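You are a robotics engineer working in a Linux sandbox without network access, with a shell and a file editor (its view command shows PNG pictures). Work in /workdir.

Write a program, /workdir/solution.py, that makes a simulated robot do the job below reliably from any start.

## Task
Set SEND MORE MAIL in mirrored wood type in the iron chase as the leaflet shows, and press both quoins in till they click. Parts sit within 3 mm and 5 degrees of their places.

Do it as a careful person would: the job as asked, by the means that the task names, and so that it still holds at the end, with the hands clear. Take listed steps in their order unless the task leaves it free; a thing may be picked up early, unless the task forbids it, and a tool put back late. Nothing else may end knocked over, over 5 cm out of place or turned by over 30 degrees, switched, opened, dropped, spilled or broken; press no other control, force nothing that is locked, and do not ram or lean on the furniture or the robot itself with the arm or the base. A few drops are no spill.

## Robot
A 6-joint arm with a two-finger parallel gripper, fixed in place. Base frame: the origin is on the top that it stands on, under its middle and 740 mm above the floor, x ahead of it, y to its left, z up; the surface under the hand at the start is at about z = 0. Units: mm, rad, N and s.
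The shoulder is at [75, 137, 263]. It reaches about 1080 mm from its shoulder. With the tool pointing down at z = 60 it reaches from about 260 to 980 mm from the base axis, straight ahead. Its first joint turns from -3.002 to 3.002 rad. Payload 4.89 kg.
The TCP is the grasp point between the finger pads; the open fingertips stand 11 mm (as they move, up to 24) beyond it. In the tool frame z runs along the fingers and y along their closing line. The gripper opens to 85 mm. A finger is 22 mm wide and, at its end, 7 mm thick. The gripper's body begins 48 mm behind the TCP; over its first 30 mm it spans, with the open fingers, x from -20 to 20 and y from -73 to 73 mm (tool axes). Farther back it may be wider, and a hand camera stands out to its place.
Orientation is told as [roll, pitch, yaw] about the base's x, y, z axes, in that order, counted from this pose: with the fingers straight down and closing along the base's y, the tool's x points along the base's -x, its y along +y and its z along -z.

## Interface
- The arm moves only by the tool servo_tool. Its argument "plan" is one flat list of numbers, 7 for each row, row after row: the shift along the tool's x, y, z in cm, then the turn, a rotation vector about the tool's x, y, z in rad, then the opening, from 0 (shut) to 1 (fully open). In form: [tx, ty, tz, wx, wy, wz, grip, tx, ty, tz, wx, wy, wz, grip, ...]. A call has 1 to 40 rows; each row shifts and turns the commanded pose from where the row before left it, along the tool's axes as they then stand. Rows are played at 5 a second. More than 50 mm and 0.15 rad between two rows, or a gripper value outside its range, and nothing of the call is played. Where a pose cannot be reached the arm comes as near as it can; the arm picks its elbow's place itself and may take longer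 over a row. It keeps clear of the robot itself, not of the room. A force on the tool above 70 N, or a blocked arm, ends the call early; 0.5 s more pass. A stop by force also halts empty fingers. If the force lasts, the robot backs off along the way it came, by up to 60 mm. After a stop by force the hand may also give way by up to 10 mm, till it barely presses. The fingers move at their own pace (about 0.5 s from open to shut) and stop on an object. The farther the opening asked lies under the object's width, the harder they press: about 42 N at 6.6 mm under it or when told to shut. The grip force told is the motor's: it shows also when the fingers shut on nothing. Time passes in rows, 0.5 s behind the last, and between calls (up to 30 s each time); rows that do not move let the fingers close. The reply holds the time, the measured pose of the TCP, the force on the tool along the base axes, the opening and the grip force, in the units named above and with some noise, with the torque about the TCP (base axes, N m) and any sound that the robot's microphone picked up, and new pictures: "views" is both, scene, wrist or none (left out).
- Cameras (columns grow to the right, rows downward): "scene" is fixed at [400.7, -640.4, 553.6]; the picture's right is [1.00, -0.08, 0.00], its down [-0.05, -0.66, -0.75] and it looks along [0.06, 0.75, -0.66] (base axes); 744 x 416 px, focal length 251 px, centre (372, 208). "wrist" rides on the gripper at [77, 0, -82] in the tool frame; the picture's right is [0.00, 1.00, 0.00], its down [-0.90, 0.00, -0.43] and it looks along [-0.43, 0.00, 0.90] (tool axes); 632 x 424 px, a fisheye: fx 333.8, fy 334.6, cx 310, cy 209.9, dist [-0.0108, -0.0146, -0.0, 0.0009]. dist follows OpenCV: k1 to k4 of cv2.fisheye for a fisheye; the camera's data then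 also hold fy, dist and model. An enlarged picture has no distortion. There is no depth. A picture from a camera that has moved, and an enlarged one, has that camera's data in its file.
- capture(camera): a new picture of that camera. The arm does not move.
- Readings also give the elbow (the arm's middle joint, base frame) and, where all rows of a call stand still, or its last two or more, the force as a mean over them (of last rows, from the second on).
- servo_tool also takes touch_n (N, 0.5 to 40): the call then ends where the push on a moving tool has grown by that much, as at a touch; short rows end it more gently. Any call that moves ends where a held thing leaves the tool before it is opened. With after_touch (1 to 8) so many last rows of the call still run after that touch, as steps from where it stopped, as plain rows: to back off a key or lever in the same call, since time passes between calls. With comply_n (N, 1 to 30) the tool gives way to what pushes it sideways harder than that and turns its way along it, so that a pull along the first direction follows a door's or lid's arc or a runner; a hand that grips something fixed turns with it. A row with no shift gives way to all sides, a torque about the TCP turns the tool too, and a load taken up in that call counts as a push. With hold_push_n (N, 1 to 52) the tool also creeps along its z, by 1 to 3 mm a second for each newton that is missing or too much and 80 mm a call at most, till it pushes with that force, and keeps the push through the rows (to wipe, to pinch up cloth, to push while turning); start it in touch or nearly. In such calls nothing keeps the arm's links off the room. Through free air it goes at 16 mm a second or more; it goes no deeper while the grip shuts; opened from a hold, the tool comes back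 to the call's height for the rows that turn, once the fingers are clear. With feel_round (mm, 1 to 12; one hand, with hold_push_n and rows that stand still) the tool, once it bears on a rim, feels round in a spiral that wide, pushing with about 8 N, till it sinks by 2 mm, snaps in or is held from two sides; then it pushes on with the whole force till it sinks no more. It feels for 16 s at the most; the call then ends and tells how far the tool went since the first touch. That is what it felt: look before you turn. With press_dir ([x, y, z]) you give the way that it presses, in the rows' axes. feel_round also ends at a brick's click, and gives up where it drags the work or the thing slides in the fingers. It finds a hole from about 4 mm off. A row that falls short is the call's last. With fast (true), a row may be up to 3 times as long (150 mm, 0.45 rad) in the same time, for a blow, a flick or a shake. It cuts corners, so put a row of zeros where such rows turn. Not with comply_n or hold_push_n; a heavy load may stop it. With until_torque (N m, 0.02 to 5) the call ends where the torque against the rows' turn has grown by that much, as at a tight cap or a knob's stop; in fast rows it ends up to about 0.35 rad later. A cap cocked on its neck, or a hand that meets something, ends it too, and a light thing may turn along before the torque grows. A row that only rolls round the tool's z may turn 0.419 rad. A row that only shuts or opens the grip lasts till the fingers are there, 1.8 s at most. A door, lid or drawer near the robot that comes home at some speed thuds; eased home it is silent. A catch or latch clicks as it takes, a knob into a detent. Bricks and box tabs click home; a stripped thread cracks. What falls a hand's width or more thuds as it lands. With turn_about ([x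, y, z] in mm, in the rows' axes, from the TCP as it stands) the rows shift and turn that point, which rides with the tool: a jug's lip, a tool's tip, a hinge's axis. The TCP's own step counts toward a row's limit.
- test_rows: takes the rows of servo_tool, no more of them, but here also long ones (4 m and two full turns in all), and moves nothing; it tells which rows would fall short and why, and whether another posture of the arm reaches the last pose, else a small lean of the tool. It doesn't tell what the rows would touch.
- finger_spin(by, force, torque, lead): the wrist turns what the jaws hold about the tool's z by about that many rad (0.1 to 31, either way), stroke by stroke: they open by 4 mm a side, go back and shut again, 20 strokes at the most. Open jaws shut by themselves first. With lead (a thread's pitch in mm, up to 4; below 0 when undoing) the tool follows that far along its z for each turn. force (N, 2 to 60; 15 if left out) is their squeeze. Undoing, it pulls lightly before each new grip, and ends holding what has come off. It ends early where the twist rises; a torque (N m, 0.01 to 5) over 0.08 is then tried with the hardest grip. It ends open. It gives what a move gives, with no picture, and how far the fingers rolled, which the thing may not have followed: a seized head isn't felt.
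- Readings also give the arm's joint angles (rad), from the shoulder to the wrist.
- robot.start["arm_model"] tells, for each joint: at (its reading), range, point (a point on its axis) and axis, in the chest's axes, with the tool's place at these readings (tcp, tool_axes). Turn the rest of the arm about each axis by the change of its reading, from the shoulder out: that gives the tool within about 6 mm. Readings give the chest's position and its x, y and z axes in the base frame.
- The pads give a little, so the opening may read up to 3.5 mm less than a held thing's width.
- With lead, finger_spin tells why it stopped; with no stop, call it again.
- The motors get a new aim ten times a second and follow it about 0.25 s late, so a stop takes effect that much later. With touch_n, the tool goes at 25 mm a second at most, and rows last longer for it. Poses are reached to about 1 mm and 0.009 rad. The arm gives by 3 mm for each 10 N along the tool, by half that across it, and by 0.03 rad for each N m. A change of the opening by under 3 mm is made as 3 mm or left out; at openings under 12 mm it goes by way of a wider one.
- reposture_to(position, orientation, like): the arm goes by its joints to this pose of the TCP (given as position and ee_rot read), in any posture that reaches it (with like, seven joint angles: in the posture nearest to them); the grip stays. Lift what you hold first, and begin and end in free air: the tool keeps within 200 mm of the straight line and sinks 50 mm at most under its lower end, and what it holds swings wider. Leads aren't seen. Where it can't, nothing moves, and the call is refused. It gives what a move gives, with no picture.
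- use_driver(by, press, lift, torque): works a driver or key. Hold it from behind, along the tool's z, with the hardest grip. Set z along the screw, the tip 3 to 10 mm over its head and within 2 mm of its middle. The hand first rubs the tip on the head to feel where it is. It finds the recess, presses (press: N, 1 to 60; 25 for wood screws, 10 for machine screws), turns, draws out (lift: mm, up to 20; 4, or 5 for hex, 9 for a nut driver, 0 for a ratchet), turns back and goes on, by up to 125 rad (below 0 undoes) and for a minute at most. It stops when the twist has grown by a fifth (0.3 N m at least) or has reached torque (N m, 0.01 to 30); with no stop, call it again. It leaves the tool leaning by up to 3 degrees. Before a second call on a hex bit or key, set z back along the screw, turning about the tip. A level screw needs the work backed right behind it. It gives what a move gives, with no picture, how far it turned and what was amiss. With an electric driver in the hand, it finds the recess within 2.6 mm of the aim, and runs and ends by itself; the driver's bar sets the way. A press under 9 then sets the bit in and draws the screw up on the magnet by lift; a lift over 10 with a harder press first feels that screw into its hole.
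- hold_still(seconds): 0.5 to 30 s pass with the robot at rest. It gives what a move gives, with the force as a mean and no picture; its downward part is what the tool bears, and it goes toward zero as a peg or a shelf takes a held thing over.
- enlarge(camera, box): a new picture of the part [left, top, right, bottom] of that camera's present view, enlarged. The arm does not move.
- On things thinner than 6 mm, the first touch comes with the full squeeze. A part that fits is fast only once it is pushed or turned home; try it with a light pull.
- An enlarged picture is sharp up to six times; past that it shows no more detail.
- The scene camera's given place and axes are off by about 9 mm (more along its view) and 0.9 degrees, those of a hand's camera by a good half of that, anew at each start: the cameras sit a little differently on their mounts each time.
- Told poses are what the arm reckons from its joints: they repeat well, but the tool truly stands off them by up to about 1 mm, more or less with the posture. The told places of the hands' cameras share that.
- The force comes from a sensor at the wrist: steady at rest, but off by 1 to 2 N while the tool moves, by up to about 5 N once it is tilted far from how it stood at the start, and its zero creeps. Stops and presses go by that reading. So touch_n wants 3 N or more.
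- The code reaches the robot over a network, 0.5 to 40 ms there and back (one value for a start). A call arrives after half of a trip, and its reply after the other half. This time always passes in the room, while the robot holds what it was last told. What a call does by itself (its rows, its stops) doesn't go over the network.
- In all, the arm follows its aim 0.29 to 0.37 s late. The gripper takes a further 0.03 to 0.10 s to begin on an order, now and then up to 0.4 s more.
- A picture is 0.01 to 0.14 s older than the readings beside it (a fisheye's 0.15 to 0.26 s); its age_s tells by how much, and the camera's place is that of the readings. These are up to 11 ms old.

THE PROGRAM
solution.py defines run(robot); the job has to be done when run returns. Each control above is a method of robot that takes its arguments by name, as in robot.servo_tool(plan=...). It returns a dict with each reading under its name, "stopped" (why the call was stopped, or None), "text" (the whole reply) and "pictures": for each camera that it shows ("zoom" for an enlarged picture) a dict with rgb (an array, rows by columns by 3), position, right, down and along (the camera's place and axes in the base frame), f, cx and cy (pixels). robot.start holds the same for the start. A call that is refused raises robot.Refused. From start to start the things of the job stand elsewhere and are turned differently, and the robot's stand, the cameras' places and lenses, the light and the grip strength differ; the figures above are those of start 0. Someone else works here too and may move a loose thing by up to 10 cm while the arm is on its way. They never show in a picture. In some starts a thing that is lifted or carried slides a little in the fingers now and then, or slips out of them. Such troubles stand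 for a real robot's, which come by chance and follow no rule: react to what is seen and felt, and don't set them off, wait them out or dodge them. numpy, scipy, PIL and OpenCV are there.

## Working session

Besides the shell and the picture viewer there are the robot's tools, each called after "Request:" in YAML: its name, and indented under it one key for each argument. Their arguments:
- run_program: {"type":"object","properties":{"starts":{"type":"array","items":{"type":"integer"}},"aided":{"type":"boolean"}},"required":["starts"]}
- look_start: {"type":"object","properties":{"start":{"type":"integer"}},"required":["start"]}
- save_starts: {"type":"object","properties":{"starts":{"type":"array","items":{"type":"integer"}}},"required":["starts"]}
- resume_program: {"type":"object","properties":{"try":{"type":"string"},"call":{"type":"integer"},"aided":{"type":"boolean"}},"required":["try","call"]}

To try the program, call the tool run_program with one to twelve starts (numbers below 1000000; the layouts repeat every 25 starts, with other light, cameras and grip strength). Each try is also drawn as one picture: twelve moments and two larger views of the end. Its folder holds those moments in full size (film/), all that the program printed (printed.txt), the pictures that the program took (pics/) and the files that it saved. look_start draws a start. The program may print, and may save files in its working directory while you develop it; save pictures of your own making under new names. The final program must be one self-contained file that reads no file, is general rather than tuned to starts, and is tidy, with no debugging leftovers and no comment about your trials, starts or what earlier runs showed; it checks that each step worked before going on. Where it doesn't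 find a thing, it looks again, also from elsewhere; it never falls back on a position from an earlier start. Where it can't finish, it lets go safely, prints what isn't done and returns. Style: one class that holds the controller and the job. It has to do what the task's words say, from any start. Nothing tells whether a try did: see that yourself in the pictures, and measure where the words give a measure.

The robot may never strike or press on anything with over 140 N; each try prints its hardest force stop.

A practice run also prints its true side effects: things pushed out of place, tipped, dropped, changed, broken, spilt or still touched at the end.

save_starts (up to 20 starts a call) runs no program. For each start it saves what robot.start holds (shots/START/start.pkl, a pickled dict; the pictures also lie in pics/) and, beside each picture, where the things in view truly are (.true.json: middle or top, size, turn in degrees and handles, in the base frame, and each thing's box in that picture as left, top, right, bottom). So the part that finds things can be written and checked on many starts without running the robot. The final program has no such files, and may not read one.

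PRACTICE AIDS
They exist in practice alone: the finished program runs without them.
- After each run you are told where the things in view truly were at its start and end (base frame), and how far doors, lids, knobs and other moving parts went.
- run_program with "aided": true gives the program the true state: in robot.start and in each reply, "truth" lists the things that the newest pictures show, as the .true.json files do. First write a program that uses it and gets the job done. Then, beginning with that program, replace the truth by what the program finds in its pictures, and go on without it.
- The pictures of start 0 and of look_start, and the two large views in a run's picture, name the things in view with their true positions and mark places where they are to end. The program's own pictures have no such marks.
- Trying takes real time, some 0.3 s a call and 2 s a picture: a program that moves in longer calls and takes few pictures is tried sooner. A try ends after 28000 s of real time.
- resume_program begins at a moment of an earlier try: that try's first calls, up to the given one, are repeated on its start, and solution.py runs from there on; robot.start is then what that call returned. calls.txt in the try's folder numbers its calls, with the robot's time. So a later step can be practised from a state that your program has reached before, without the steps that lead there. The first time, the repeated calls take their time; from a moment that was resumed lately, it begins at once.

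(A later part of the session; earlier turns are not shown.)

```bash
cd /workdir && cat src/40_survey.py
```

```text
    # ------------------------------------------------------------------ looking

    def view_from(self, picture, on_hand=True):
        told = Rotation.from_matrix(np.array([picture["right"], picture["down"], picture["along"]]).T).as_matrix()
        view = Record(rgb=picture["rgb"].astype(np.float32), told=(np.array(picture["position"], float), told),
                      fx=picture["f"], fy=picture.get("fy", picture["f"]), cx=picture["cx"], cy=picture["cy"],
                      dist=picture.get("dist"), free=np.ones(picture["rgb"].shape[:2], bool))
        view = remounted(view, self.mount * on_hand)
        if on_hand:
            position, axes = self.measured()
            view.free = clear_of_hand(view, position, axes, self.reading["opening"])
            if view.dist is not None:
                self.lens = Record(**{**vars(view), "told": ((view.told[0] - position) @ axes, axes.T @ told)})
        if self.tint is not None:
            view.tint = table_tint(view, self.tint)
        return view

    def look(self):
        return self.view_from(self.robot.capture(camera="wrist")["pictures"]["wrist"])

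    def zoom(self, points, margin):
        """An enlarged view from the hand camera of some points and a margin round them."""
        position, axes = self.measured()
        lens = remounted(self.lens, self.mount)
        ring = margin * heading(np.arange(8) * PI / 4)
        pixels = project(lens, ((points[:, None] + ring).reshape(-1, 3) - position) @ axes)
        shape = np.array(lens.free.shape[::-1])
        size = np.clip(np.ptp(pixels, axis=0).max(), 70, shape).astype(int)
        corner = np.clip((pixels.min(axis=0) + pixels.max(axis=0) - size) / 2, 0, shape - size).astype(int)
        reply = self.robot.enlarge(camera="wrist", box=[*corner.tolist(), *(corner + size).tolist()])
        return self.view_from(reply["pictures"]["zoom"])

    def in_sight(self, eyes, points):
        """Whether the lines from eyes to points pass the leaflet stands and the robot's foot."""
        steps = np.linspace(0.03, 1, 16)[:, None]
        samples = points[..., None, :] + steps * (eyes - points)[..., None, :]
        return np.minimum(self.stand_distance(samples), box_distance(samples, *ROBOT_FOOT)).min(axis=-1) > 5

    def vantages(self, target, distance, way=-UP):
        """Poses from which the hand camera sees a target, those that look the given way and lie near first."""
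        grid = np.array(list(product((-0.75, -0.5, -0.25, 0, 0.25, 0.5, 0.75, 1.0), (-0.6, -0.3, 0, 0.3, 0.6),
                                     np.linspace(-2.6, 2.6, 14))))
        base = posture(unit(target * [1, 1, 0]) * max(np.linalg.norm(target), 400), TOOL_DOWN).angles[0]
        axes = axes_at(np.column_stack([np.full(len(grid), base), grid]))
        sight = axes @ [-np.sin(CAMERA_TILT - 0.2), 0, np.cos(CAMERA_TILT - 0.2)]
        eyes = target - distance * sight
        positions = eyes - axes @ CAMERA_PLACE
        good = (self.slack(positions, axes) > 12) & self.in_sight(eyes, np.broadcast_to(target, eyes.shape))
        effort = np.abs(posture(positions, axes).angles - posture(self.position, self.axes).angles).sum(axis=1)
        cost = np.arccos(np.clip(sight @ way, -1, 1)) + 0.05 * effort + 0.1 * np.abs(grid[:, :2]).sum(axis=1)
        return [(positions[k], axes[k]) for k in np.argsort(cost) if good[k]]

    # ------------------------------------------------------------------ finding the chase and the leaflet

    def find_chase(self):
        """Looks for the chase from afar, and makes sure of it from above. Returns that view."""
        pictures = self.robot.start["pictures"]
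        views = [self.view_from(pictures["scene"], on_hand=False), self.view_from(pictures["wrist"])]
        self.move(np.r_[self.position[:2], max(self.position[2], SURVEY_HEIGHT)])
        for bearing in (0.0, -0.8, 0.8, -1.5, 1.5, 0.0):
            guesses = [guess for view in views
                       for guess in chase_candidates(view, (350, 0), 2000, 4, np.arange(0, PI, PI / 30))[:2]]
            for score, centre, yaw in sorted(guesses, key=lambda guess: -guess[0]):
                if score < 0.1 or not 280 < np.linalg.norm(centre) < 1000:
                    continue
                view = self.look_from_above(centre)
                for _, centre, yaw in chase_candidates(view, centre, 440, 2, yaw + np.linspace(-0.3, 0.3, 13))[:1]:
                    match = match_chase(view, Record(centre=centre, axes=spin(yaw)))
                    if match.score > 0.6:
                        self.chase = Record(centre=match.centre * [1, 1, 0], axes=match.axes)
                        return view
            views = [self.look_from_above(620 * heading(bearing))]
        raise RuntimeError("the chase was not found")

    def look_from_above(self, centre):
        """A view of a place on the table, from above anything that stands there."""
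        radius = np.clip(np.linalg.norm(centre[:2]), 400, 720)
        self.travel(radius * unit(centre * [1, 1, 0]) + SURVEY_HEIGHT * UP, tool_axes(-centre))
        return self.look()

    def find_leaflet(self, view):
        """Finds the leaflet, and turns the chase's frame so that its y points there."""
        views = [view]
        poses = list(product(np.arange(-120, 121, 8), np.arange(112, 250, 6),
                             np.add.outer([0, PI], np.arange(-0.3, 0.31, 0.03)).ravel()))
        for attempt in range(4):
            behind = fit_stand(views, self.chase, poses)[1].axes[:, 1] * (-1) ** (attempt // 2)
            position = self.chase.centre + (220 - 60 * (attempt % 2)) * behind + 520 * UP
            position[:2] *= np.clip(np.linalg.norm(position[:2]), 380, 700) / np.linalg.norm(position[:2])
            choices = np.array([tool_axes(spin(angle) @ -behind) for angle in (0, 0.5, -0.5, 1, -1)])
            self.travel(position, choices[self.slack(np.tile(position, (5, 1)), choices).clip(max=20).argmax()])
            views.append(self.look())
            score, stand = fit_stand(views[-2:], self.chase, poses)
            if score > 0.3:
                if dot(stand.centre - self.chase.centre, self.chase.axes[:, 1]) < 0:
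                    self.chase.axes = self.chase.axes @ spin(PI)
                rear = Record(centre=self.in_chase(0, REAR_STAND_FOOT, 0), axes=self.chase.axes @ spin(PI))
                self.stands = [stand, rear]
                return
        raise RuntimeError("the leaflet was not found")

    def look_at_stand(self, stand):
        """Corrects a stand's place from views of its face. Returns whether it was found."""
        poses = list(product(np.arange(-80, 81, 8), np.arange(-60, 61, 6), np.arange(-0.15, 0.16, 0.03)))
        outline = stand.centre + corners([STAND_HALF_WIDTH, 0, 0]) @ stand.axes.T
        outline[::2] += stand.axes @ [0, STAND_LEAN, STAND_HEIGHT]
        lens = remounted(self.lens, self.mount)
        for distance in (480, 420, 540):
            choices = self.vantages(stand.centre + stand.axes @ [0, 30, 100], distance)
            choices = [(position, axes) for position, axes in choices
                       if dot(position + axes @ CAMERA_PLACE - stand.centre, stand.axes[:, 1]) < 100
                       and is_seen(lens, project(lens, (outline - position) @ axes)).all()]
            if self.travel_to_any(choices):
                score, found = fit_stand([self.look()], stand, poses)
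                if score > 0.5:
                    stand.centre, stand.axes = found.centre, found.axes
                    return True
        return False

    def slide_stand(self, stand, distance):
        """Takes a stand by its top edge and slides it along that edge."""
        along, slope = stand.axes[:, 0], stand.axes @ STAND_SLOPE
        edge = stand.centre + stand.axes @ [0, STAND_LEAN, STAND_HEIGHT]
        self.opening = 45.0
        choices = [(edge + aside * along + HOVER * slope, np.column_stack([x, np.cross(x, slope), -slope]))
                   for aside, x in product((0, 50, -50, 100, -100), (along, -along))]
        if not self.travel_to_any([(position, axes) for position, axes in choices if self.slack(
                position + np.outer([0, distance], along), np.array([axes, axes])).min() > 5]):
            raise RuntimeError("the top of a leaflet stand cannot be reached")
        if not self.move(self.position - (HOVER - 4) * slope, step=5.0, touch_n=4.0):
            self.set_opening(0.0)
            self.rest(2)
            start = self.measured()[0]
            self.move(self.position + distance * along, step=4.0, touch_n=20.0)
            stand.centre = stand.centre + dot(self.measured()[0] - start, along) * along
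            self.set_opening(45.0)
        self.move(self.position + HOVER * slope, step=15.0)

    def shoulder_room(self, stand, distance=0.0):
        """The room that a stand, slid by some distance, leaves the shoulder wherever the hand may have to go."""
        base = posture(self.chase.centre, TOOL_DOWN).angles[0]
        housing = SHOULDER + HOUSING_ASIDE * heading(base + PI / 2 + np.linspace(-1.4, 0.6, 60))
        return stand_distance(housing - distance * stand.axes[:, 0], stand).min() - HOUSING_RADIUS

    def make_room(self):
        """Slides the stands aside where the arm's shoulder would push them."""
        for stand in self.stands:
            if self.shoulder_room(stand) > 40 and stand is not self.stands[0] or not self.look_at_stand(stand):
                continue
            stand.home = stand.centre
            for _ in range(3):
                if self.shoulder_room(stand) > 8:
                    break
                self.slide_stand(stand, min((distance for distance in range(-90, 91, 2)
                                             if self.shoulder_room(stand, distance) > 12), key=abs))
                self.look_at_stand(stand)

    def put_stands_back(self):
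        for stand in self.stands:
            for _ in range(2):
                distance = dot(getattr(stand, "home", stand.centre) - stand.centre, stand.axes[:, 0])
                if abs(distance) > 15:
                    self.slide_stand(stand, distance)
                    self.look_at_stand(stand)

    def calibrate(self):
        """Finds the chase's exact place by touch, and the camera's mount from views of the chase."""
        base = posture(self.chase.centre, TOOL_DOWN).angles[0]
        leans = [(0, 0), (0.45, 0), (0, -0.4), (0, 0), (0, 0.4), (-0.4, 0), (0, 0)]
        self.opening = 0.0
        views, matches = [], []
        for lean, roll in zip(leans, np.linspace(-2.4, 2.4, 7)):
            axes = axes_at(np.r_[base, lean, roll])
            sight = axes @ [-np.sin(CAMERA_TILT - 0.2), 0, np.cos(CAMERA_TILT - 0.2)]
            places = self.chase.centre - np.outer([230, 270, 320, 380], sight) - axes @ CAMERA_PLACE
            for place in places[self.slack(places, np.tile(axes, (4, 1, 1))) > 25][:1]:
                self.travel(place, axes)
                view = self.zoom(self.in_chase(0, 0, BED) + corners(np.r_[OUTER, 10]) @ self.chase.axes.T, 20)
                match = match_chase(view, self.chase)
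                if match.score > 0.55:
                    views.append(view)
                    matches.append(match)
        if len(views) < 3:
            raise RuntimeError("the chase was not seen well enough")
        _, self.chase, _ = fit_mount(views, matches, self.chase, trust=0.001)
        self.feel_chase()
        self.mount, _, misfit = fit_mount(views, matches, self.chase, trust=3.0)
        if misfit > 1.0:
            raise RuntimeError("the camera and the fingers disagree about the chase")

    def feel_chase(self):
        """Corrects the chase's place by touching its bed and its walls."""
        axes = self.hand_across_lines()
        self.travel(self.in_chase(0, -30, BED + 38), axes)
        if not self.touch(-26 * UP):
            raise RuntimeError("the chase's bed was not felt")
        self.table = self.chase.centre[2] = self.reading["position"][2] - tip_reach(0) - BED
        felt = []
        for x, y, way in ((50, -72, (1, 0)), (-50, -72, (-1, 0)), (0, -72, (0, -1)),
                          (50, 68, (1, 0)), (-50, 68, (-1, 0)), (0, 72, (0, 1))):
            way = self.chase.axes[:, :2] @ way
            self.move(self.in_chase(x, y, BED + 28))
            if not self.touch(13 * way):
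                raise RuntimeError("a wall of the chase was not felt")
            felt.append(dot(self.measured()[0] - self.chase.centre, way))
            self.move(self.position - 4 * way)
        self.move(self.position + 60 * UP)
        near, far = (felt[0] - felt[1]) / 2, (felt[3] - felt[4]) / 2
        self.chase = Record(centre=self.in_chase((near + far) / 2, (felt[5] - felt[2]) / 2, 0),
                            axes=self.chase.axes @ spin((near - far) / 140))

    def hand_across_lines(self):
        """The upright hand that closes across the lines of type and has most room at the head of the chase."""
        choices = np.array([tool_axes(sign * self.chase.axes[:, 0]) for sign in (1, -1)])
        places = np.tile(self.in_chase(0, 75, 60), (2, 1))
        room = self.slack(places, choices, 0.0).clip(max=10)
        return choices[np.argmax(room - np.abs(posture(places, choices).angles[:, 3]))]

    def survey(self):
        """Finds the chase, the leaflet and the parts."""
        above = self.find_chase()
        self.find_leaflet(above)
        self.calibrate()
        self.make_room()
        angles = np.linspace(PI, 2 * PI, 60)
        ring = self.chase.centre + np.concatenate([r * heading(angles) for r in (150, 180, 210)]) @ self.chase.axes.T
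        pixels = project(above, ring)
        self.tint = np.median(tint_of(sample(cv2.blur(above.rgb, (5, 5)), pixels[is_seen(above, pixels)])), axis=0)
        for view in self.table_views(self.chase.centre):
            for place, half in self.patches(view):
                self.examine(place, half)
            if not self.missing():
                return

    # ------------------------------------------------------------------ finding the parts

    def missing(self):
        """The kinds of which fewer parts are known than the forme takes."""
        known = Counter(part.kind.name for part in self.known())
        return [KINDS[name] for name in Counter(slot.kind.name for slot in SLOTS) - known]

    def table_views(self, around):
        """Looks over the table view by view, beginning round a place."""
        spots = level_grid(self.in_chase(0, -20, 15), yaw_of(self.chase.axes), (1450, 900), 50).reshape(-1, 3)
        radius = np.linalg.norm(spots, axis=1)
        spots = spots[(radius > 190) & (radius < 1220) & (self.stand_distance(spots) > 15)]
        worth = np.exp(-np.linalg.norm(spots - around, axis=1) / 200)
        nearness = np.exp(-(np.linalg.norm(spots[:, None] - spots, axis=-1) / 200) ** 2)
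        self.opening = FULL_OPENING
        for _ in range(24):
            if worth.max() < 0.015:
                return
            target = np.argmax(np.where(worth > 0, nearness @ worth, 0))
            worth[nearness[target] > 0.9] = 0
            if self.travel_to_any(self.vantages(spots[target], 430)):
                view = self.look()
                yield view
                patches = spots[:, None] + 55 * heading(np.arange(4) * PI / 2)
                steep = np.linalg.norm((spots - view.position)[:, :2], axis=1) < 0.95 * view.position[2]
                worth[is_seen(view, project(view, patches)).all(axis=1) & steep
                      & self.in_sight(np.broadcast_to(view.position, spots.shape), spots)] = 0

    def shows(self, view, part):
        """Whether a view holds the whole of a part."""
        points = outline_of(part) + 4 * np.sign(part.kind.outline) * (np.abs(part.axes[2]) < 0.7) @ part.axes.T
        eyes = np.broadcast_to(view.position, points.shape)
        return is_seen(view, project(view, points)).all() and self.in_sight(eyes, points + 8 * UP).all()

    def patches(self, view):
        """Forgets the loose parts that a view shows to be gone. Returns the middles and half sizes of the
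        coloured patches in it that no known part accounts for."""
        height = view.position[2] - self.table
        canvas = make_canvas(view, np.r_[view.position[:2], self.table + 10], 2.8 * height, max(1.0, height / 240))
        coloured = np.max([canvas.matches[name] for name in ("wood", "pale", "red", "brass", "dark")], axis=0) > 0
        for part in self.loose:
            if self.shows(view, part) and np.linalg.norm((part.centre - view.position)[:2]) < 1.1 * height:
                covered = silhouette(canvas, part, 0)
                if (coloured & covered).sum() < (0.08 if part.kind.name == "quoin" else 0.4) * covered.sum():
                    self.forget(part)
        new = coloured & self.searchable(canvas)
        for part in self.known():
            new &= ~silhouette(canvas, part, 3 + height / 120)
        new = cv2.morphologyEx(new.astype(np.uint8), cv2.MORPH_OPEN, np.ones((int(5 / canvas.step),) * 2))
        blobs = cv2.connectedComponentsWithStats(new)[2][1:]
        blobs = blobs[(blobs[:, 4] * canvas.step ** 2 > 70) & (blobs[:, 4] * canvas.step ** 2 < 9000)]
        firsts, sizes = (np.c_[blobs[:, k:k + 2], np.zeros(len(blobs))] * canvas.step for k in (0, 2))
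        return list(zip(canvas.corner + firsts + sizes / 2, sizes / 2))

    def searchable(self, canvas):
        """The places of a canvas where parts may lie: on the table and not behind the leaflet."""
        span = (np.arange(len(canvas.seen)) * canvas.step)[4::8]
        points = canvas.corner + span[:, None] * [1, 0, 0] + span[:, None, None] * np.array([0, 1, 0])
        local = self.local(points)
        clear = self.in_sight(np.broadcast_to(canvas.eye, points.shape), points + 8 * UP)
        clear &= (local[..., 1] < 420) & (np.linalg.norm(local, axis=-1) < 680)
        clear &= np.linalg.norm((points - canvas.eye)[..., :2], axis=-1) < 1.4 * canvas.eye[2]
        in_chase = (np.abs(local[..., :2]) < PLATE + 12).all(axis=-1)
        clear, in_chase = (cv2.resize(mask.astype(np.uint8), canvas.seen.shape) > 0 for mask in (clear, in_chase))
        top = ((canvas.matches["table"] > 0.3) | in_chase) & clear
        _, labels, blobs, _ = cv2.connectedComponentsWithStats(cv2.erode(top.astype(np.uint8), np.ones((5, 5))))
        table = np.zeros(top.shape, np.uint8)
        if len(blobs) > 1:
            largest = labels == 1 + blobs[1:, 4].argmax()
            cv2.fillConvexPoly(table, cv2.convexHull(cv2.findNonZero(largest.astype(np.uint8))), 1)
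        return clear & (table > 0) & ~(in_chase & (canvas.matches["dark"] > 0) & (canvas.matches["grey"] > -1))

    def close_up(self, place, reach):
        """An enlarged view round a place, and its canvas without the parts that are known."""
        view = self.zoom(place + corners([reach, reach, 0]), 32)
        canvas = make_canvas(view, place, 2 * reach + 90, FINE_STEP)
        near = [part for part in self.known() if np.linalg.norm(part.centre - place) < part.kind.radius + reach + 60]
        for part, found in [(part, refine_lying(canvas, part, 0.8)) for part in near]:
            if found.score > 0.4 * seen_area(canvas, found):
                erase(canvas, found)
        return view, canvas

    def floor_at(self, place):
        return self.table + BED * (np.abs(self.local(place)[:2]) < OUTER).all()

    def examine(self, place, half):
        """Identifies the parts that lie in a patch of the table as they were laid out."""
        view, canvas = self.close_up(place, half.max())
        for _ in range(3):
            part = identify(canvas, place, max(18.0, half.max() - 8), self.floor_at(place), KINDS.values(), usual_rests)
            if part is None or part.quality < 0.5:
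                return
            if self.shows(view, part) and not is_fragment(canvas, part):
                self.note(part)
            erase(canvas, part)

    def look_for(self, kind, around):
        """Searches for a part that may lie any way up, beginning round a place."""
        studied = []
        for view in self.table_views(around):
            guesses = []
            for place, half in [(np.r_[around[:2], self.table + 10], np.full(3, 40.0))] * (not studied) + self.patches(view):
                _, canvas = self.close_up(place, half.max())
                guess, other = (identify(canvas, place, max(18.0, half.max() - 8), self.floor_at(place), *choices)
                                for choices in (([kind], all_rests), (KINDS.values(), usual_rests)))
                if other and other.kind is not kind and other.quality > 0.7 and best_of([guess, other]) is other:
                    if not is_fragment(canvas, other):
                        self.note(other)
                elif guess and guess.quality > 0.25 and not is_fragment(canvas, guess):
                    guesses.append(guess)
            for guess in sorted(guesses, key=lambda guess: -guess.score)[:3]:
                if all(np.linalg.norm(guess.centre - place) > 20 for place in studied):
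                    studied.append(guess.centre)
                    if self.study(guess):
                        return
            studied.append(np.full(3, np.inf))

    def study(self, guess):
        """Finds how a part lies from views from three sides. Returns whether it is there."""
        place, radius, canvases = np.r_[guess.centre[:2], self.table + 14], guess.kind.radius, []
        for side in heading(yaw_of(self.chase.axes) + np.radians([90, 210, 330])):
            if self.travel_to_any(self.vantages(place, 190 + radius, unit(0.5 * side - UP))):
                canvases.append(self.close_up(place, radius)[1])
        part = fit_freely(canvases, place, guess.kind, [self.floor_at(place)]) if len(canvases) > 1 else None
        self.on_study(canvases, guess, part)
        if part is not None and part.quality > 0.35:
            self.note(part)
            return True
        return False

    def on_study(self, *arguments):
        pass

    def forget(self, part):
        self.loose = [other for other in self.loose if other is not part]

    def note(self, part):
        """Takes a part into the list of loose ones, in place of any that it overlaps."""
        inner = part.centre + 0.7 * np.vstack([part.kind.outline, np.zeros(3)]) @ part.axes.T
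        self.loose = [other for other in self.loose if box_distance(inner, *boxes_of(other)[0]).min() > 0] + [part]
        self.spread.append(part.centre[:2])

    def lose(self, part, reason):
        """Gives up what is known of a part, so that it is looked for anew."""
        self.forget(part)
        self.lost = part
        raise RuntimeError(f"the {part.kind.name} {reason}")

    def look_again(self, part):
        """The part as it lies now, seen from close by."""
        canvas = make_canvas(self.zoom(points_of(part), 14), part.centre, 2 * part.kind.radius + 70, FINE_STEP)
        found = refine_lying(canvas, part, reach=3.2)
        if part.kind.face and part.axes[2, 2] > 0.9 and len(part.kind.alike) == 1:
            found = best_of([found, refine_lying(canvas, moved(found, rotation=spin(PI)), 0.8)])
        if found.score < 0.35 * seen_area(canvas, found) or np.linalg.norm(found.centre - part.centre) > 12:
            self.lose(part, "is no longer where it was")
        self.forget(part)
        self.note(found)
        return found
```

```bash
cd /workdir && cat src/50_handle.py
```

```text
    # ------------------------------------------------------------------ choosing grips

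    def approachable(self, grips):
        """Those of the grips that the open hand can reach and lift from, the best first."""
        kept = []
        for opening in {grip.opening for grip in grips}:
            group = [grip for grip in grips if grip.opening == opening]
            positions, axes = stack([(grip.position, grip.axes) for grip in group])
            fingers = axes[..., 2]
            room = np.min([self.slack(positions + shift, axes, opening, laden=False) - needed for shift, needed in
                           ((0, 0), (-20 * fingers, 0), (-HOVER * fingers, 3), (LIFT * UP, 1))], axis=0)
            effort = np.abs(posture(positions, axes).angles[:, 3] - posture(self.position, self.axes).angles[3])
            kept += [(grip.cost + 0.03 * roll, grip) for grip, spare, roll in zip(group, room, effort) if spare >= 0]
        return [grip for _, grip in sorted(kept, key=lambda entry: entry[0])]

    def setting_grips(self, part, slot):
        """The upright grips by which a part can go straight into its slot."""
        way, grips = setting_way(slot.kind), []
        for alike, sign, spare in product(part.kind.alike, (1, -1), (14, 7)):
            axes = part.axes @ alike
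            if axes[2, 2] > 0.9:
                local = tool_axes(sign * np.eye(3)[1 - way.closing])
                offset = way.tips + tip_reach(way.width) * UP
                end = self.in_chase(*(slot.centre + offset + [0, -way.short, 26])), self.chase.axes @ local
                grips.append(Record(position=part.centre + axes @ offset, axes=axes @ local, width=way.width,
                                    opening=max(way.width, 2 * part.kind.half[way.closing]) + spare,
                                    part_axes=axes, cost=1 / spare, end=end, end_pitch=0.0))
        if not grips:
            return []
        ends = stack([grip.end for grip in grips])
        starts = stack([(grip.position, grip.axes) for grip in grips])
        room = np.minimum(self.slack(*ends, way.width + 6, laden=False, but=part),
                          30 + self.slack(ends[0] - 26 * UP, ends[1], 0.0, laden=False))
        for grip, roll in zip(grips, np.abs(posture(*ends).angles - posture(*starts).angles)[:, 3]):
            grip.cost += 0.03 * roll
        return self.approachable([grip for grip, spare in zip(grips, room) if spare > 0])

    def shifting_grips(self, part, flip):
        """Grips by which a part can be laid down elsewhere, as it lies or a quarter turn nearer to upright."""
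        kind, grips = part.kind, []
        level = levelled(part.axes)
        floor, top = np.sort(points_of(part)[:, 2])[[0, -1]]
        pad = np.array([(x, 0, -back) for x in np.linspace(-10, 10, 9) for back in np.arange(1.0, 30, 2.5)])
        pitches = np.radians([45, 55, 62, 38, -38] if flip else [0, 12, 25, 38, 50, 60, -15, -30])
        for closing, sign, pitch in product(range(4 - len(kind.blocks)), (1, -1), pitches):
            width = 2 * kind.half[closing]
            if abs(part.axes[2, closing]) > 0.5 or width > 60:
                continue
            side = unit(np.cross(UP, sign * part.axes[:, closing]))
            axes = tool_axes(side, pitch)
            end_pitch = pitch - flip * np.sign(pitch) * PI / 2 + turn_vector(level @ part.axes.T) @ axes[:, 1]
            up = part.axes.T @ axes @ tool_axes(side, end_pitch)[2]
            if flip and flips_needed(kind, up) >= flips_needed(kind, level[2]):
                continue
            balls = np.concatenate(hand_balls(width))
            length = np.abs(side @ part.axes) @ kind.half
            heights = floor + TIP_CLEARANCE + PAD_HALF_WIDTH * abs(np.sin(pitch)) + np.array([0, 4, 8])
            if top - floor > 60 or is_askew(part):
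                heights = np.r_[heights, part.centre[2] + np.array([-8, -3, 2, 10, 30])]
            for along, tip_height in product(np.linspace(-length, length, 9 if length > 30 else 13), heights):
                tip = np.r_[(part.centre + along * side)[:2], tip_height]
                touching = (tip + pad @ axes.T - part.centre) @ part.axes
                touching = touching[(np.abs(touching) < kind.half).all(axis=1)]
                position = tip - tip_reach(width) * axes[:, 2]
                clearance = ((position + balls[:, :3] @ axes.T - part.centre) @ part.axes @ up - balls[:, 3]).min()
                if len(touching) >= 5 and clearance > (kind.corners @ up).min() + TIP_CLEARANCE - 0.4:
                    cost = (6 / len(touching) + np.linalg.norm(touching.mean(axis=0)) / 50 + 0.6 * (pitch < 0)
                            + 0.8 * max(abs(pitch), abs(end_pitch)))
                    grips += [Record(position=position, axes=axes, width=width, opening=width + spare,
                                     part_axes=part.axes, end_pitch=end_pitch, cost=cost + 3 / spare)
                              for spare in (14, 8)]
        return self.approachable(grips)

    def next_grips(self, part, slot):
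        """The grips that bring a part that lies level nearer to being set."""
        if flips_needed(part.kind, part.axes[2]):
            return self.shifting_grips(part, flip=True)
        return self.setting_grips(part, slot)

    def landing(self, held, grip, slot):
        """A hand pose that lays a held part on a free spot of the table from where it can go on, or None."""
        outline = cv2.convexHull(np.float32(self.spread + [self.chase.centre[:2]]))
        spots = level_grid(self.chase.centre, yaw_of(self.chase.axes), (1000, 700), 35).reshape(-1, 3)
        spots = spots[[cv2.pointPolygonTest(outline, (x, y), True) > 10 for x, y, _ in spots]]
        room = np.min([box_distance(spots, *box) for box in self.obstacles()] + [self.stand_distance(spots)]
                      + [np.linalg.norm(spots - place, axis=1) - 60 for place in self.shunned], axis=0)
        cost = (np.linalg.norm(spots - grip.position, axis=1) / 6 + np.linalg.norm(spots - self.chase.centre, axis=1) / 6
                + np.abs(np.linalg.norm(spots, axis=1) - 640) / 3 - 2 * room.clip(max=110))
        axes = np.array([tool_axes(heading(yaw), grip.end_pitch) for yaw in np.arange(16) * PI / 8])
        for spot in [spots[k] for k in np.argsort(cost) if room[k] > 35][:25]:
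            lying = [resting(held.kind, levelled(tool @ held.axes), spot, self.table) for tool in axes]
            positions = np.array([part.centre for part in lying]) - axes @ held.centre
            spare = np.min([self.slack(positions + shift, axes, grip.width + 14, laden=False) - needed
                            for shift, needed in ((6 * UP, 5), (-HOVER * axes[..., 2], 8), (LIFT * UP, 8))], axis=0)
            angles = posture(positions, axes).angles
            effort = np.abs(angles - posture(grip.position, grip.axes).angles).sum(axis=1) + np.abs(angles[:, 2])
            for k in [k for k in np.argsort(effort) if spare[k] > 0][:5]:
                if self.clearance(outline_of(lying[k])) > 15 and self.next_grips(lying[k], slot):
                    return positions[k], axes[k]
        return None

    def clearance(self, points, but=None):
        """How near a set of points, or each of several sets, comes to anything on the table."""
        distances = [box_distance(points, *box) for box in self.obstacles(but)] + [self.stand_distance(points)]
        return np.min(distances, axis=(0, -1))

    def choose_grip(self, part, slot):
        """The grip to take a part by, with the pose to lay it down in unless it can go straight into its slot."""
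        upright = not flips_needed(part.kind, levelled(part.axes)[2])
        for grip in self.setting_grips(part, slot)[:1] if upright and not is_askew(part) else []:
            return Record(**vars(grip), landing=None)
        for flip in (True, False)[upright:]:
            for grip in self.shifting_grips(part, flip)[:12:4]:
                others, self.loose = self.loose, [other for other in self.loose if other is not part]
                landing = self.landing(in_hand(part, grip), grip, slot)
                self.loose = others
                if landing is not None:
                    return Record(**vars(grip), landing=landing)
        return None

    # ------------------------------------------------------------------ handling parts

    def pick(self, part, grip):
        """Goes over a part, looks at it again, and lifts it. Returns whether the grip still suited it."""
        self.opening = grip.opening
        self.travel(grip.position - HOVER * grip.axes[:, 2], grip.axes)
        found = self.look_again(part)
        rotation = found.axes @ part.axes.T
        position, axes = found.centre + rotation @ (grip.position - part.centre), rotation @ grip.axes
        if np.linalg.norm(turn_vector(rotation)) > 0.3 or self.slack(position[None], axes[None])[0] < -2:
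            return False
        self.move(position - 27 * axes[:, 2], axes)
        if self.move(position, step=5.0, touch_n=5.0):
            self.lose(found, "or something beside it was in the way of the fingers")
        self.set_opening(max(grip.width - 9, 0.0))
        self.rest(2)
        if not -3.5 < self.reading["opening"] - grip.width < 1.5:
            self.set_opening(grip.opening)
            self.lose(found, "was not gripped properly")
        self.forget(found)
        position, axes = self.measured()
        self.held = Record(kind=part.kind, centre=(found.centre - position) @ axes * [1, 0, 1],
                           axes=grip.axes.T @ grip.part_axes, opening=self.reading["opening"], grip=grip)
        self.move(self.position + LIFT * UP, step=15.0)
        self.check_held()
        return True

    def held_part(self):
        """Where the held part is in the room."""
        position, axes = self.measured()
        return Record(kind=self.held.kind, centre=position + axes @ self.held.centre, axes=axes @ self.held.axes)

    def check_held(self):
        if self.held is not None and self.reading["opening"] < self.held.opening - 3:
            part, self.held = self.held_part(), None
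            self.lose(part, "slipped out of the fingers")

    def release(self, spare):
        """Opens the fingers by a little. Returns the part, as it was held."""
        self.check_held()
        part, opening = self.held_part(), self.held.opening + spare
        self.held = None
        self.set_opening(opening)
        self.rest(2)
        return part

    def lay_down(self, position, axes):
        """Lays the held part on the table and draws the hand back."""
        self.travel(position + LIFT * UP, axes)
        self.check_held()
        if self.move(position + 9 * UP, step=5.0, touch_n=4.0):
            self.shunned.append(self.held_part().centre * [1, 1, 0])
            raise RuntimeError(f"something was in the way of the {self.held.kind.name}")
        self.touch(-12 * UP)
        part = self.release(14)
        self.note(resting(part.kind, levelled(part.axes), part.centre, self.table))
        self.move(self.position - HOVER * self.axes[:, 2], step=15.0)

    def dragging_pose(self, part, shift):
        """A pose in which the shut fingertips lie on a part's top and can take it along by a shift, or None."""
        normal = part.axes[:, np.abs(part.axes[2]).argmax()]
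        normal = normal * np.sign(normal[2])
        top = part.centre + normal * ((points_of(part) - part.centre) @ normal).max()
        base = posture(top, TOOL_DOWN).angles[0]
        grid = np.array(list(product([base], (0, 0.25, -0.25, 0.5, 0.75, 1.0), [0], np.linspace(-2.8, 2.8, 15))))
        axes, fingers = axes_at(grid), hand_balls(0.0)[0]
        balls = fingers[:, :3] @ axes.transpose(0, 2, 1) - fingers[:, 3:] * UP
        lowest = balls[..., 2] < balls[..., 2].min(axis=1, keepdims=True) + 0.5
        contacts = (balls * lowest[..., None]).sum(axis=1) / lowest.sum(axis=1, keepdims=True)
        effort = 5 * np.abs(grid[:, 1]) + 0.1 * np.abs(grid[:, 3] - posture(self.position, self.axes).angles[3])
        for ahead in (0.0, -5.0, 5.0):
            positions = top + ahead * unit(shift) - contacts
            room = np.min([self.slack(positions + offset, axes, 0.0, but=part) for offset in
                           (UP, UP + shift / 2, UP + shift, LIFT * UP, LIFT * UP + shift)], axis=0)
            if room.max() > 0:
                best = np.argmin(np.where(room > 0, effort - 0.2 * room.clip(max=5), np.inf))
                return positions[best], axes[best]
        return None

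    def drag(self, pose, shift):
        """Rests the shut fingertips lightly on a part, and slides it along under them."""
        self.opening = 0.0
        self.travel(pose[0] + LIFT * UP, pose[1])
        if self.move(pose[0] + 7 * UP, step=5.0, touch_n=3.0) or self.touch(-12 * UP):
            self.move(self.position - UP)
            self.move(self.position + shift, step=4.0, touch_n=6.0)
        self.move(self.position + (LIFT + 15) * UP)

    def drag_free(self, part, slot):
        """Slides a part that cannot be gripped where it lies to where it has more room, or is nearer."""
        shifts = np.concatenate([length * heading(yaw_of(self.chase.axes) + np.arange(16) * PI / 8)
                                 for length in (12, 22, 40, 70, 110)])
        outline = outline_of(part)
        outline[:, 2] = outline[:, 2].clip(min=outline[:, 2].min() + 4)
        room = self.clearance(outline + (np.linspace(0, 1, 9)[:, None, None] * shifts)[:, :, None], but=part)
        beyond = (np.abs(np.linalg.norm(part.centre + shifts, axis=1) - 620) - 200).clip(0)
        cost = np.linalg.norm(shifts, axis=1) / 8 + beyond / 3 - room[-1].clip(max=30)
        order = [k for k in np.argsort(cost) if room[1:, k].min() > min(room[0, k] - 0.5, 3)]
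        for k in order[:12]:
            pose = self.dragging_pose(part, shifts[k])
            if pose is not None:
                self.drag(pose, shifts[k])
                self.forget(part)
                self.note(moved(part, shifts[k]))
                if is_askew(part):
                    self.lose(self.loose[-1], "has to be looked at anew")
                return self.look_again(self.loose[-1])
        self.lose(part, "can be neither gripped nor slid")
```

```bash
cd /workdir && cat src/60_set.py src/99_tail.py; cat tails/dev.py tails/full.py rs.sh build.sh
```

```text
    # ------------------------------------------------------------------ setting parts in the chase

    def hold_at(self, x, y, bottom):
        """Where the hand has to be for the held part to be above a place in the chase."""
        return self.in_chase(x, y, bottom + self.held.kind.half[2]) - self.axes @ self.held.centre

    def carry_to(self, x, y, axes):
        """Carries the held part to above a place in the chase, round what is set rather than over it."""
        place = self.in_chase(x, y, TYPE_TOP + 12 + self.held.kind.half[2]) - axes @ self.held.centre
        start = self.local(self.held_part().centre)
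        if self.forme and start[1] > y + 30 and abs(start[0]) > OUTER[0]:
            beside = np.sign(start[0]) * (INNER[0] + self.held.kind.radius)
            self.travel_to_any([(place + (beside - x) * self.chase.axes[:, 0], axes)])
            self.check_held()
        self.travel(place, axes)
        self.check_held()

    def push(self, x, start, end, tips, openings=(0.0,), sideways=False):
        """Pushes towards the chase's head with a finger's back, or with both fingers' sides.

        Returns where the leading face met resistance, or None.
        """
        along, choices = self.chase.axes[:, 1], []
        for opening, sign in product(openings, (1, -1)):
            lead = PAD_HALF_WIDTH if sideways else opening / 2 + FINGERTIP
            position = self.in_chase(x, start - lead, tips + tip_reach(opening))
            axes = tool_axes(sign * self.chase.axes[:, int(sideways)])
            places = position + np.array([0 * UP, (TYPE_TOP + 8 - tips) * UP, 30 * UP + (end - start) * along])
            room = self.slack(places, np.tile(axes, (3, 1, 1)), opening).clip(max=[0, 4, 4]).sum()
            roll = abs(posture(position, axes).angles[3] - posture(self.position, self.axes).angles[3])
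            choices.append((room - 0.3 * roll - 0.01 * opening, opening, places, axes))
        _, self.opening, (position, above, _), axes = max(choices, key=lambda choice: choice[0])
        self.travel(above, axes)
        met = None
        if not self.move(position, step=4.0, touch_n=4.0):
            if self.move(self.position + (end - start) * along, step=2.0, touch_n=4.0):
                met = start + dot(self.measured()[0] - position, along)
            self.move(self.position - 3 * along)
        self.move(np.r_[self.position[:2], above[2]])
        return met

    def push_up(self, slot):
        """Pushes a part towards the head of the chase. Returns how far short of its slot it was felt to stop."""
        kind = slot.kind
        x, y, _ = self.local(self.forme[slot.number].centre)
        bump = (FINGER - FINGERTIP) * bool(kind.face)       # type stands high enough to meet the finger's thick part
        start = max(y - kind.half[1] - bump - 3.5, FINGERTIP + 2 - INNER[1])
        home = slot.centre[1] - kind.half[1] - bump
        if kind.name == "reglet":
            met = self.push(x, start, home + 6, BED + 2, (60.0,), sideways=True)
        else:
            x = np.clip(x, PAD_HALF_WIDTH + 2.5 - INNER[0], INNER[0] - PAD_HALF_WIDTH - 2.5)
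            met = self.push(x, start, home + 6, RIM - 4.7, (36.0, 55.0, 75.0) if kind.name == "foot strip" else (0.0,))
        return 0.0 if met is None else home - met

    def nudge(self, slot, distance):
        """Slides a part in the chase along its line."""
        shift = distance * self.chase.axes[:, 0]
        pose = self.dragging_pose(self.forme[slot.number], shift)
        if pose is not None:
            self.drag(pose, shift)

    def set_in_line(self, slot, axes):
        """Lowers the held part at the foot of the chase, and stands it short of its slot against its neighbour."""
        x, y = slot.centre[0] - 6, slot.centre[1] - setting_way(slot.kind).short
        self.carry_to(x, min(y, -43.0), axes)
        self.move(self.position - (TYPE_TOP + 7 - BED) * UP, step=5.0, touch_n=3.0) or self.touch(-8 * UP)
        self.check_held()
        if self.local(self.held_part().centre)[2] > slot.centre[2] + 8:
            raise RuntimeError(f"the {slot.kind.name} does not go down to the bed")
        self.move(self.position + 1.5 * UP)
        short = y - self.local(self.held_part().centre)[1]
        if short > 1 and self.move(self.position + short * self.chase.axes[:, 1], step=5.0, touch_n=5.0):
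            self.check_held()
            raise RuntimeError(f"something is in the way of the {slot.kind.name}")
        self.touch(14 * self.chase.axes[:, 0])
        return self.release(5)

    def set_in_gap(self, slot, axes):
        """Lowers the held part into its gap as far as the fingers can go, feeling for the way, and lets it down."""
        way, name = setting_way(slot.kind), slot.kind.name
        x, y = slot.centre[0], slot.centre[1] - way.short
        depth = max(RIM + 0.7 - way.tips[2] - slot.kind.half[2], BED + 4)
        self.carry_to(x, y, axes)
        for aside in (0, -1, 1, -2, 2, -3, 3):
            place = (x, y + aside) if name == "quoin" else (x + aside, y)
            self.move(self.hold_at(*place, TYPE_TOP + 8))
            self.move(self.hold_at(*place, TYPE_TOP + 2 if name == "side strip" else RIM + 4))
            self.move(self.hold_at(*place, depth), step=2.0, touch_n=3.0)
            self.check_held()
            if self.local(self.held_part().centre)[2] - slot.kind.half[2] < depth + 5:
                return self.release(4)
            self.move(self.position + 8 * UP)
        raise RuntimeError(f"the {name} does not go into its gap")

    def in_slot(self, slot):
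        return Record(kind=slot.kind, centre=self.in_chase(*slot.centre), axes=self.chase.axes)

    def offset(self, part, slot):
        """How far a part is off its slot, along and across the lines."""
        return (self.local(part.centre) - slot.centre)[:2]

    def inspect(self, slot):
        """Looks at a slot from above. Returns the part that is there, or None."""
        expected = self.in_slot(slot)
        distance = 120 + 1.2 * slot.kind.radius
        near = expected.centre + (distance - 82) * UP - 55 * self.axes[:, 0], self.axes
        suits = self.axes[2, 2] < -0.99 and self.slack(*stack([near]))[0] > 5
        if not self.travel_to_any([near] if suits else self.vantages(expected.centre, distance + 30)):
            raise RuntimeError("there is no place to look into the chase from")
        view = self.zoom(points_of(expected), 20)
        canvas = self.forme_canvas(view, expected.centre + 8 * UP, 2 * slot.kind.radius + 60)
        found = refine_lying(canvas, expected, reach=3.2, tops_only=True)
        self.on_inspect(view, canvas, expected, found)
        return found if found.quality > (0.45 if slot.kind.face else 0.2) else None

    def forme_canvas(self, view, centre, size):
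        """A canvas of the forme, in which pale wood that lies low takes on the colour of the type round it."""
        canvas = make_canvas(view, centre, size, FINE_STEP, self.chase.axes @ spin(0.3))
        canvas.matches["pale"] = np.maximum(canvas.matches["pale"], canvas.matches["wood"].clip(max=0.6))
        return canvas

    def on_inspect(self, *arguments):
        pass

    def settle(self, slot, short=0.0):
        """Makes sure that a part sits in its slot, and nudges it there. One that will not go counts as astray."""
        for tolerance in (1.6, 1.9, 2.2, 2.6):
            part = self.inspect(slot)
            if part is None:
                break
            self.forme[slot.number] = part
            x, y = self.offset(part, slot)
            straight = abs(yaw_of(self.chase.axes.T @ part.axes)) < 0.03 * tolerance
            if max(abs(x), -y - 0.5, short) < tolerance and straight:
                return
            if abs(x) >= tolerance:
                self.nudge(slot, -x - np.sign(x) * (slot.kind.name != "quoin"))
            if slot.kind.name != "quoin":
                short = self.push_up(slot)
        self.lose(self.forme.pop(slot.number), "does not sit in its slot")

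    def set_part(self, slot):
        """Sets the held part in its slot."""
        name, axes, clicks = slot.kind.name, self.held.grip.end[1], self.clicks
        part = self.set_in_gap(slot, axes) if name == "quoin" or "strip" in name else self.set_in_line(slot, axes)
        self.forme[slot.number] = resting(part.kind, levelled(part.axes), part.centre, self.table + BED)
        self.move(np.r_[self.position[:2], self.table + TYPE_TOP + 10 + tip_reach(0)], step=10.0)
        self.settle(slot, 0.0 if name == "quoin" else self.push_up(slot))
        if name == "quoin" and self.clicks > clicks:
            self.locked.add(slot.number)

    def check_forme(self):
        """Looks over all that is set, and sees to any part that seems to be out of place."""
        if not self.travel_to_any(self.vantages(self.in_chase(0, 0, RIM), 270)):
            raise RuntimeError("there is no place to look at the forme from")
        view = self.zoom(self.in_chase(0, 0, RIM) + corners(np.r_[INNER, 5]) @ self.chase.axes.T, 12)
        canvas = self.forme_canvas(view, self.in_chase(0, 0, RIM), 270)
        for slot in [SLOTS[number] for number in sorted(self.forme)]:
            found = refine_lying(canvas, self.in_slot(slot), tops_only=True)
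            self.on_check(view, slot, found)
            if found.quality < (0.45 if slot.kind.face else 0.2) or np.abs(self.offset(found, slot)).max() > 2.4:
                self.settle(slot)

    def on_check(self, *arguments):
        pass

    def press_quoin(self, slot):
        """Presses a quoin straight down, harder and harder, till it clicks. One that does not is set anew."""
        pose = self.dragging_pose(self.forme[slot.number], np.zeros(3))
        if pose is None:
            raise RuntimeError("a quoin cannot be reached")
        self.opening = 0.0
        self.travel(pose[0] + LIFT * UP, pose[1])
        self.move(pose[0] + 9 * UP)
        self.rest(2)
        clicks, zero, depth = self.clicks, np.array(self.reading["ft_force"]), 0.0
        self.touch(-11 * UP)
        while self.clicks == clicks and self.reading["ft_force"][2] - zero[2] < PRESS_FORCE and depth < 40:
            self.move(self.position + 0.15 * (self.reading["ft_force"] - zero) * [1, 1, 0] - 1.8 * UP)
            depth += 1.8
        self.move(self.position + (depth + LIFT) * UP, step=10.0)
        if self.clicks == clicks:
            self.lose(self.forme.pop(slot.number), "did not click")
        self.locked.add(slot.number)

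    # ------------------------------------------------------------------ the job

    def advance(self, slot):
        """Takes the next step towards filling a slot."""
        parts = [part for part in self.loose if part.kind is slot.kind]
        if self.held is not None:
            landing = self.landing(self.held, self.held.grip, slot)
            if landing is None:
                raise RuntimeError(f"there is no room to lay the {slot.kind.name} down")
            self.lay_down(*landing)
        elif self.lost is not None:
            lost, self.lost = self.lost, None
            self.look_for(lost.kind, lost.centre)
        elif not parts:
            self.look_for(slot.kind, self.chase.centre)
        else:
            grip = self.choose_grip(parts[-1], slot)
            if grip is None:
                self.drag_free(parts[-1], slot)
            elif self.pick(parts[-1], grip):
                self.set_part(slot) if grip.landing is None else self.lay_down(*grip.landing)

    def get_clear(self):
        """Lifts the hand out of whatever it is among, and takes note if it has lost its part."""
        self.rest(3)
        try:
            self.check_held()
        except RuntimeError:
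            pass
        for _ in range(4):
            if self.slack(self.position[None], self.axes[None])[0] > 8 or self.position[2] > self.table + 130:
                break
            self.move(self.position + 20 * (UP if self.held else unit(UP - self.axes[:, 2])), step=10.0)

    def persist(self, step, *arguments, times=3):
        """Does a step, and begins it anew after a mishap."""
        for attempt in range(1, times + 1):
            try:
                return step(*arguments)
            except RuntimeError as trouble:
                self.on_trouble(trouble)
                self.get_clear()
                if attempt == times:
                    raise

    def on_trouble(self, trouble):
        pass

    def fill(self, slot):
        """Fetches a part for a slot, turns it upright if need be, and sets it."""
        for _ in range(8):
            if slot.number in self.forme:
                return
            self.advance(slot)
        if slot.number not in self.forme:
            raise RuntimeError(f"the {slot.kind.name} could not be set")

    def compose(self):
        """Sets what is not yet set in the leaflet's order, checks it, and presses the quoins home."""
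        for slot in SLOTS:
            if slot.number not in self.forme:
                self.persist(self.fill, slot, times=8)
                if slot.number in LINE_ENDS:
                    self.nudge(slot, 3.5)
                    self.check_forme()
        self.check_forme()
        for slot in SLOTS:
            if slot.kind.name == "quoin" and slot.number not in self.locked:
                self.press_quoin(slot)
        self.check_forme()

    def let_go(self):
        """Lowers a part that is still held onto whatever lies under it, and leaves it there."""
        if self.held is not None:
            self.move(self.position - (points_of(self.held_part())[:, 2].min() - self.table + 2) * UP,
                      step=4.0, touch_n=3.0)
            self.release(10)
            self.move(self.position - HOVER * self.axes[:, 2], step=15.0)

    def withdraw(self):
        """Lifts the hand clear of everything."""
        self.get_clear()
        self.travel_to_any([(np.r_[self.position[:2], max(self.position[2], height)], self.axes)
                            for height in (250, 180, 120)])

    def work(self):
        """Does the job, or as much of it as it can."""
        for steps in ((self.survey, self.compose), (self.let_go,), (self.put_stands_back,), (self.withdraw,)):
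            try:
                for step in steps:
                    self.persist(step)
            except (RuntimeError, self.robot.Refused) as trouble:
                print(f"Not done: {trouble}.")
        unset = [slot.kind.name for slot in SLOTS if slot.number not in self.forme]
        if unset or len(self.locked) < 2:
            print(f"Not set: {', '.join(unset) or 'nothing'}. Quoins pressed home: {len(self.locked)} of 2.")
        else:
            print("The forme is set, and both quoins have clicked home.")


def run(robot):
    Compositor(robot).work()


import pickle, time as _time, traceback
np.set_printoptions(suppress=True, precision=1, linewidth=200)
PAL = dict(table=(90, 120, 90), grey=(160, 160, 160), wood=(40, 140, 230), dark=(40, 20, 60), pale=(170, 230, 250), red=(30, 30, 200), brass=(0, 255, 255), ink=(40, 20, 60))
def slim(v): return {**vars(v), 'rgb': v.rgb.astype(np.uint8), 'free': np.packbits(v.free), 'shape': v.free.shape}
class Spy:
    def __init__(s, r): s.r = r; s.start = r.start; s.Refused = r.Refused; s.n = 0; s.log = open('log.txt', 'w')
    def __getattr__(s, n):
        def f(**k):
            d = getattr(s.r, n)(**k); s.n += 1
            if 'position' in d and n not in ('capture', 'enlarge'):
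                extra = [l[:110] for l in d['text'].split('\n') if l.split(':')[0] not in ('time', 'position', 'ee_rot', 'ft_force', 'mean force', 'torque', 'opening', 'gripper_force', 'joint angles', 'elbow', 'chest position', 'chest axes', "joints allow a turn about the tool's z of", 'stops so far')]
                j = s.job; p = np.array(d['position']); loc = j.local(p) if j.chase is not None else p
                print(f"   #{s.n} t{d['time']:.0f} rows{len(k.get('plan', []))//7} {'T' if 'touch_n' in k else ''}", loc, 'F', d['ft_force'], 'op', d['opening'], d['gripper_force'], extra or '', file=s.log, flush=True)
            else: print(f"   #{s.n} {n}", file=s.log, flush=True)
            if d.get('truth'): s.truth = d['truth']
            return d
        return f
class Dev(Compositor):
    def say(s, *a): print(f'[{s.robot.n}]', *a, file=s.robot.log, flush=True)
    def desc(s, p): return f"{p.kind.name} at {s.local(p.centre)} up {p.axes[2].round(1)} yaw {np.degrees(yaw_of(s.chase.axes.T @ p.axes)):.1f} q {getattr(p, 'quality', 0):.2f}"
    def dump(s, tag, view, **k): pickle.dump(dict(view=slim(view), chase=s.chase, pose=s.measured(), **k), open(f'd{s.robot.n:04d}_{tag}.pkl', 'wb'))
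    def note(s, p): s.say('note', s.desc(p)); super().note(p)
    def fill(s, slot): s.say('FILL', slot.number, slot.kind.name); s.state(f's{slot.number:02d}'); super().fill(slot)
    def state(s, tag): pickle.dump({**{k: v for k, v in vars(s).items() if k not in ('robot', 'reading', 'lens', 'zooms')}, 'call': s.robot.n}, open(f'state_{tag}.pkl', 'wb'))
    def choose_grip(s, part, slot):
        t = _time.time(); g = super().choose_grip(part, slot)
        s.say('grip', s.desc(part), None if g is None else (np.degrees(posture(g.position, g.axes).angles), getattr(g, 'end_pitch', None), g.opening, None if g.landing is None else s.local(g.landing[0])), f'{_time.time() - t:.1f}s'); return g
    def on_trouble(s, t): s.say('TROUBLE', t); print(s.robot.n, t)
    def on_study(s, canvases, guess, part):
        s.say('STUDY', s.desc(guess), '->', part and s.desc(part), part and is_askew(part), part and s.true_near(part))
        pickle.dump(dict(views=[slim(v) for v in s.zooms[-len(canvases):]], guess=guess, part=part, known=s.known(), chase=s.chase, table=s.table), open(f'd{s.robot.n:04d}_study.pkl', 'wb'))
    zooms = ()
    def on_check(s, view, slot, found):
        s.say('check', slot.number, slot.kind.name, s.offset(found, slot), round(found.quality, 2))
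        s.robot.checked = vars(s.robot).get('truth')
        if slot.number == 0: s.dump('check', view, part=found)
    def report(s):
        tr = vars(s.robot).get('checked') or []
        out = []
        for t in tr:
            c = s.local(np.array(t['centre'])); k = min(SLOTS, key=lambda q: np.linalg.norm(q.centre - c)); yaw = (t['yaw'] - np.degrees(yaw_of(s.chase.axes)) + 180) % 360 - 180
            out.append(f"{t['name'].replace('letter ', '').replace(' block', '')[:4]}>{k.kind.name[:4]} {(c - k.centre)[0]:.1f},{(c - k.centre)[1]:.1f},{yaw:.0f}" + (f" tilt{t['tilt']}" if t['tilt'] else ''))
        if out: print(' | '.join(out))
    def lose(s, part, reason):
        if s.zooms: s.dump('lose', s.zooms[-1], part=part)
        super().lose(part, reason)
    def zoom(s, *a): v = super().zoom(*a); s.zooms = (*s.zooms[-3:], v); return v
    def drag(s, pose, shift): s.say('DRAG', s.local(pose[0]), shift @ s.chase.axes, np.degrees(posture(*pose).angles)); super().drag(pose, shift)
    def push_up(s, slot): r = super().push_up(slot); s.say('short', r and round(r, 1)); return r
    def on_inspect(s, view, canvas, part, found):
        s.say('INSPECT', part.kind.name, 'off', (found.centre - part.centre) @ s.chase.axes, 'yaw', np.degrees(turn_vector(found.axes @ part.axes.T)[2]).round(1), 'q', round(found.quality, 2)); s.dump('insp', view, part=part)
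def start(robot):
    spy = Spy(robot); j = Dev(spy); spy.job = j; return j
def resume(robot, path):
    j = start(robot); st = pickle.load(open('/workdir/runs/' + path, 'rb')); j.robot.n = st.pop('call'); vars(j).update(st)
    for p in j.loose + list(j.forme.values()) + ([j.held] if j.held else []): p.kind = KINDS[p.kind.name]
    j.look()
    return j
def _las(s, st):
    c = st.centre; r = Compositor.look_at_stand(s, st); s.say('STAND', r, s.local(c), '->', s.local(st.centre), np.degrees(yaw_of(s.chase.axes.T @ st.axes)).round(1), 'room', s.shoulder_room(st).round()); return r
Dev.look_at_stand = _las
def true_near(s, p):
    tr = getattr(s.robot, 'truth', None) if 'truth' in vars(s.robot) else None
    if not tr: return ''
    t = min(tr, key=lambda t: np.linalg.norm(np.array(t['centre']) - p.centre))
    if np.linalg.norm(np.array(t['centre']) - p.centre) > 60: return ''
    return f"TRUE {t['name'][:9]} {s.local(np.array(t['centre']))} yaw {(t['yaw'] - np.degrees(yaw_of(s.chase.axes)) + 180) % 360 - 180:.0f} tilt {t['tilt']} size {t['size']}"
Dev.true_near = true_near
def run(robot):
    j = start(robot)
    try: j.work()
    finally: j.state('end'); j.report()
#!/bin/bash
# rs.sh RUN tag : build a resuming solution; prints the call to resume at
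sed "s#STATE#$1/state_$2.pkl#" tails/r.py > /tmp/r.py; ./build.sh /tmp/r.py
python3 -c "
import pickle,main; print('call', pickle.load(open('runs/$1/state_$2.pkl','rb'))['call'])"
#!/bin/bash
cat src/[0-9]*.py > main.py; cat main.py ${1:+tails/dev.py} $1 > solution.py
```

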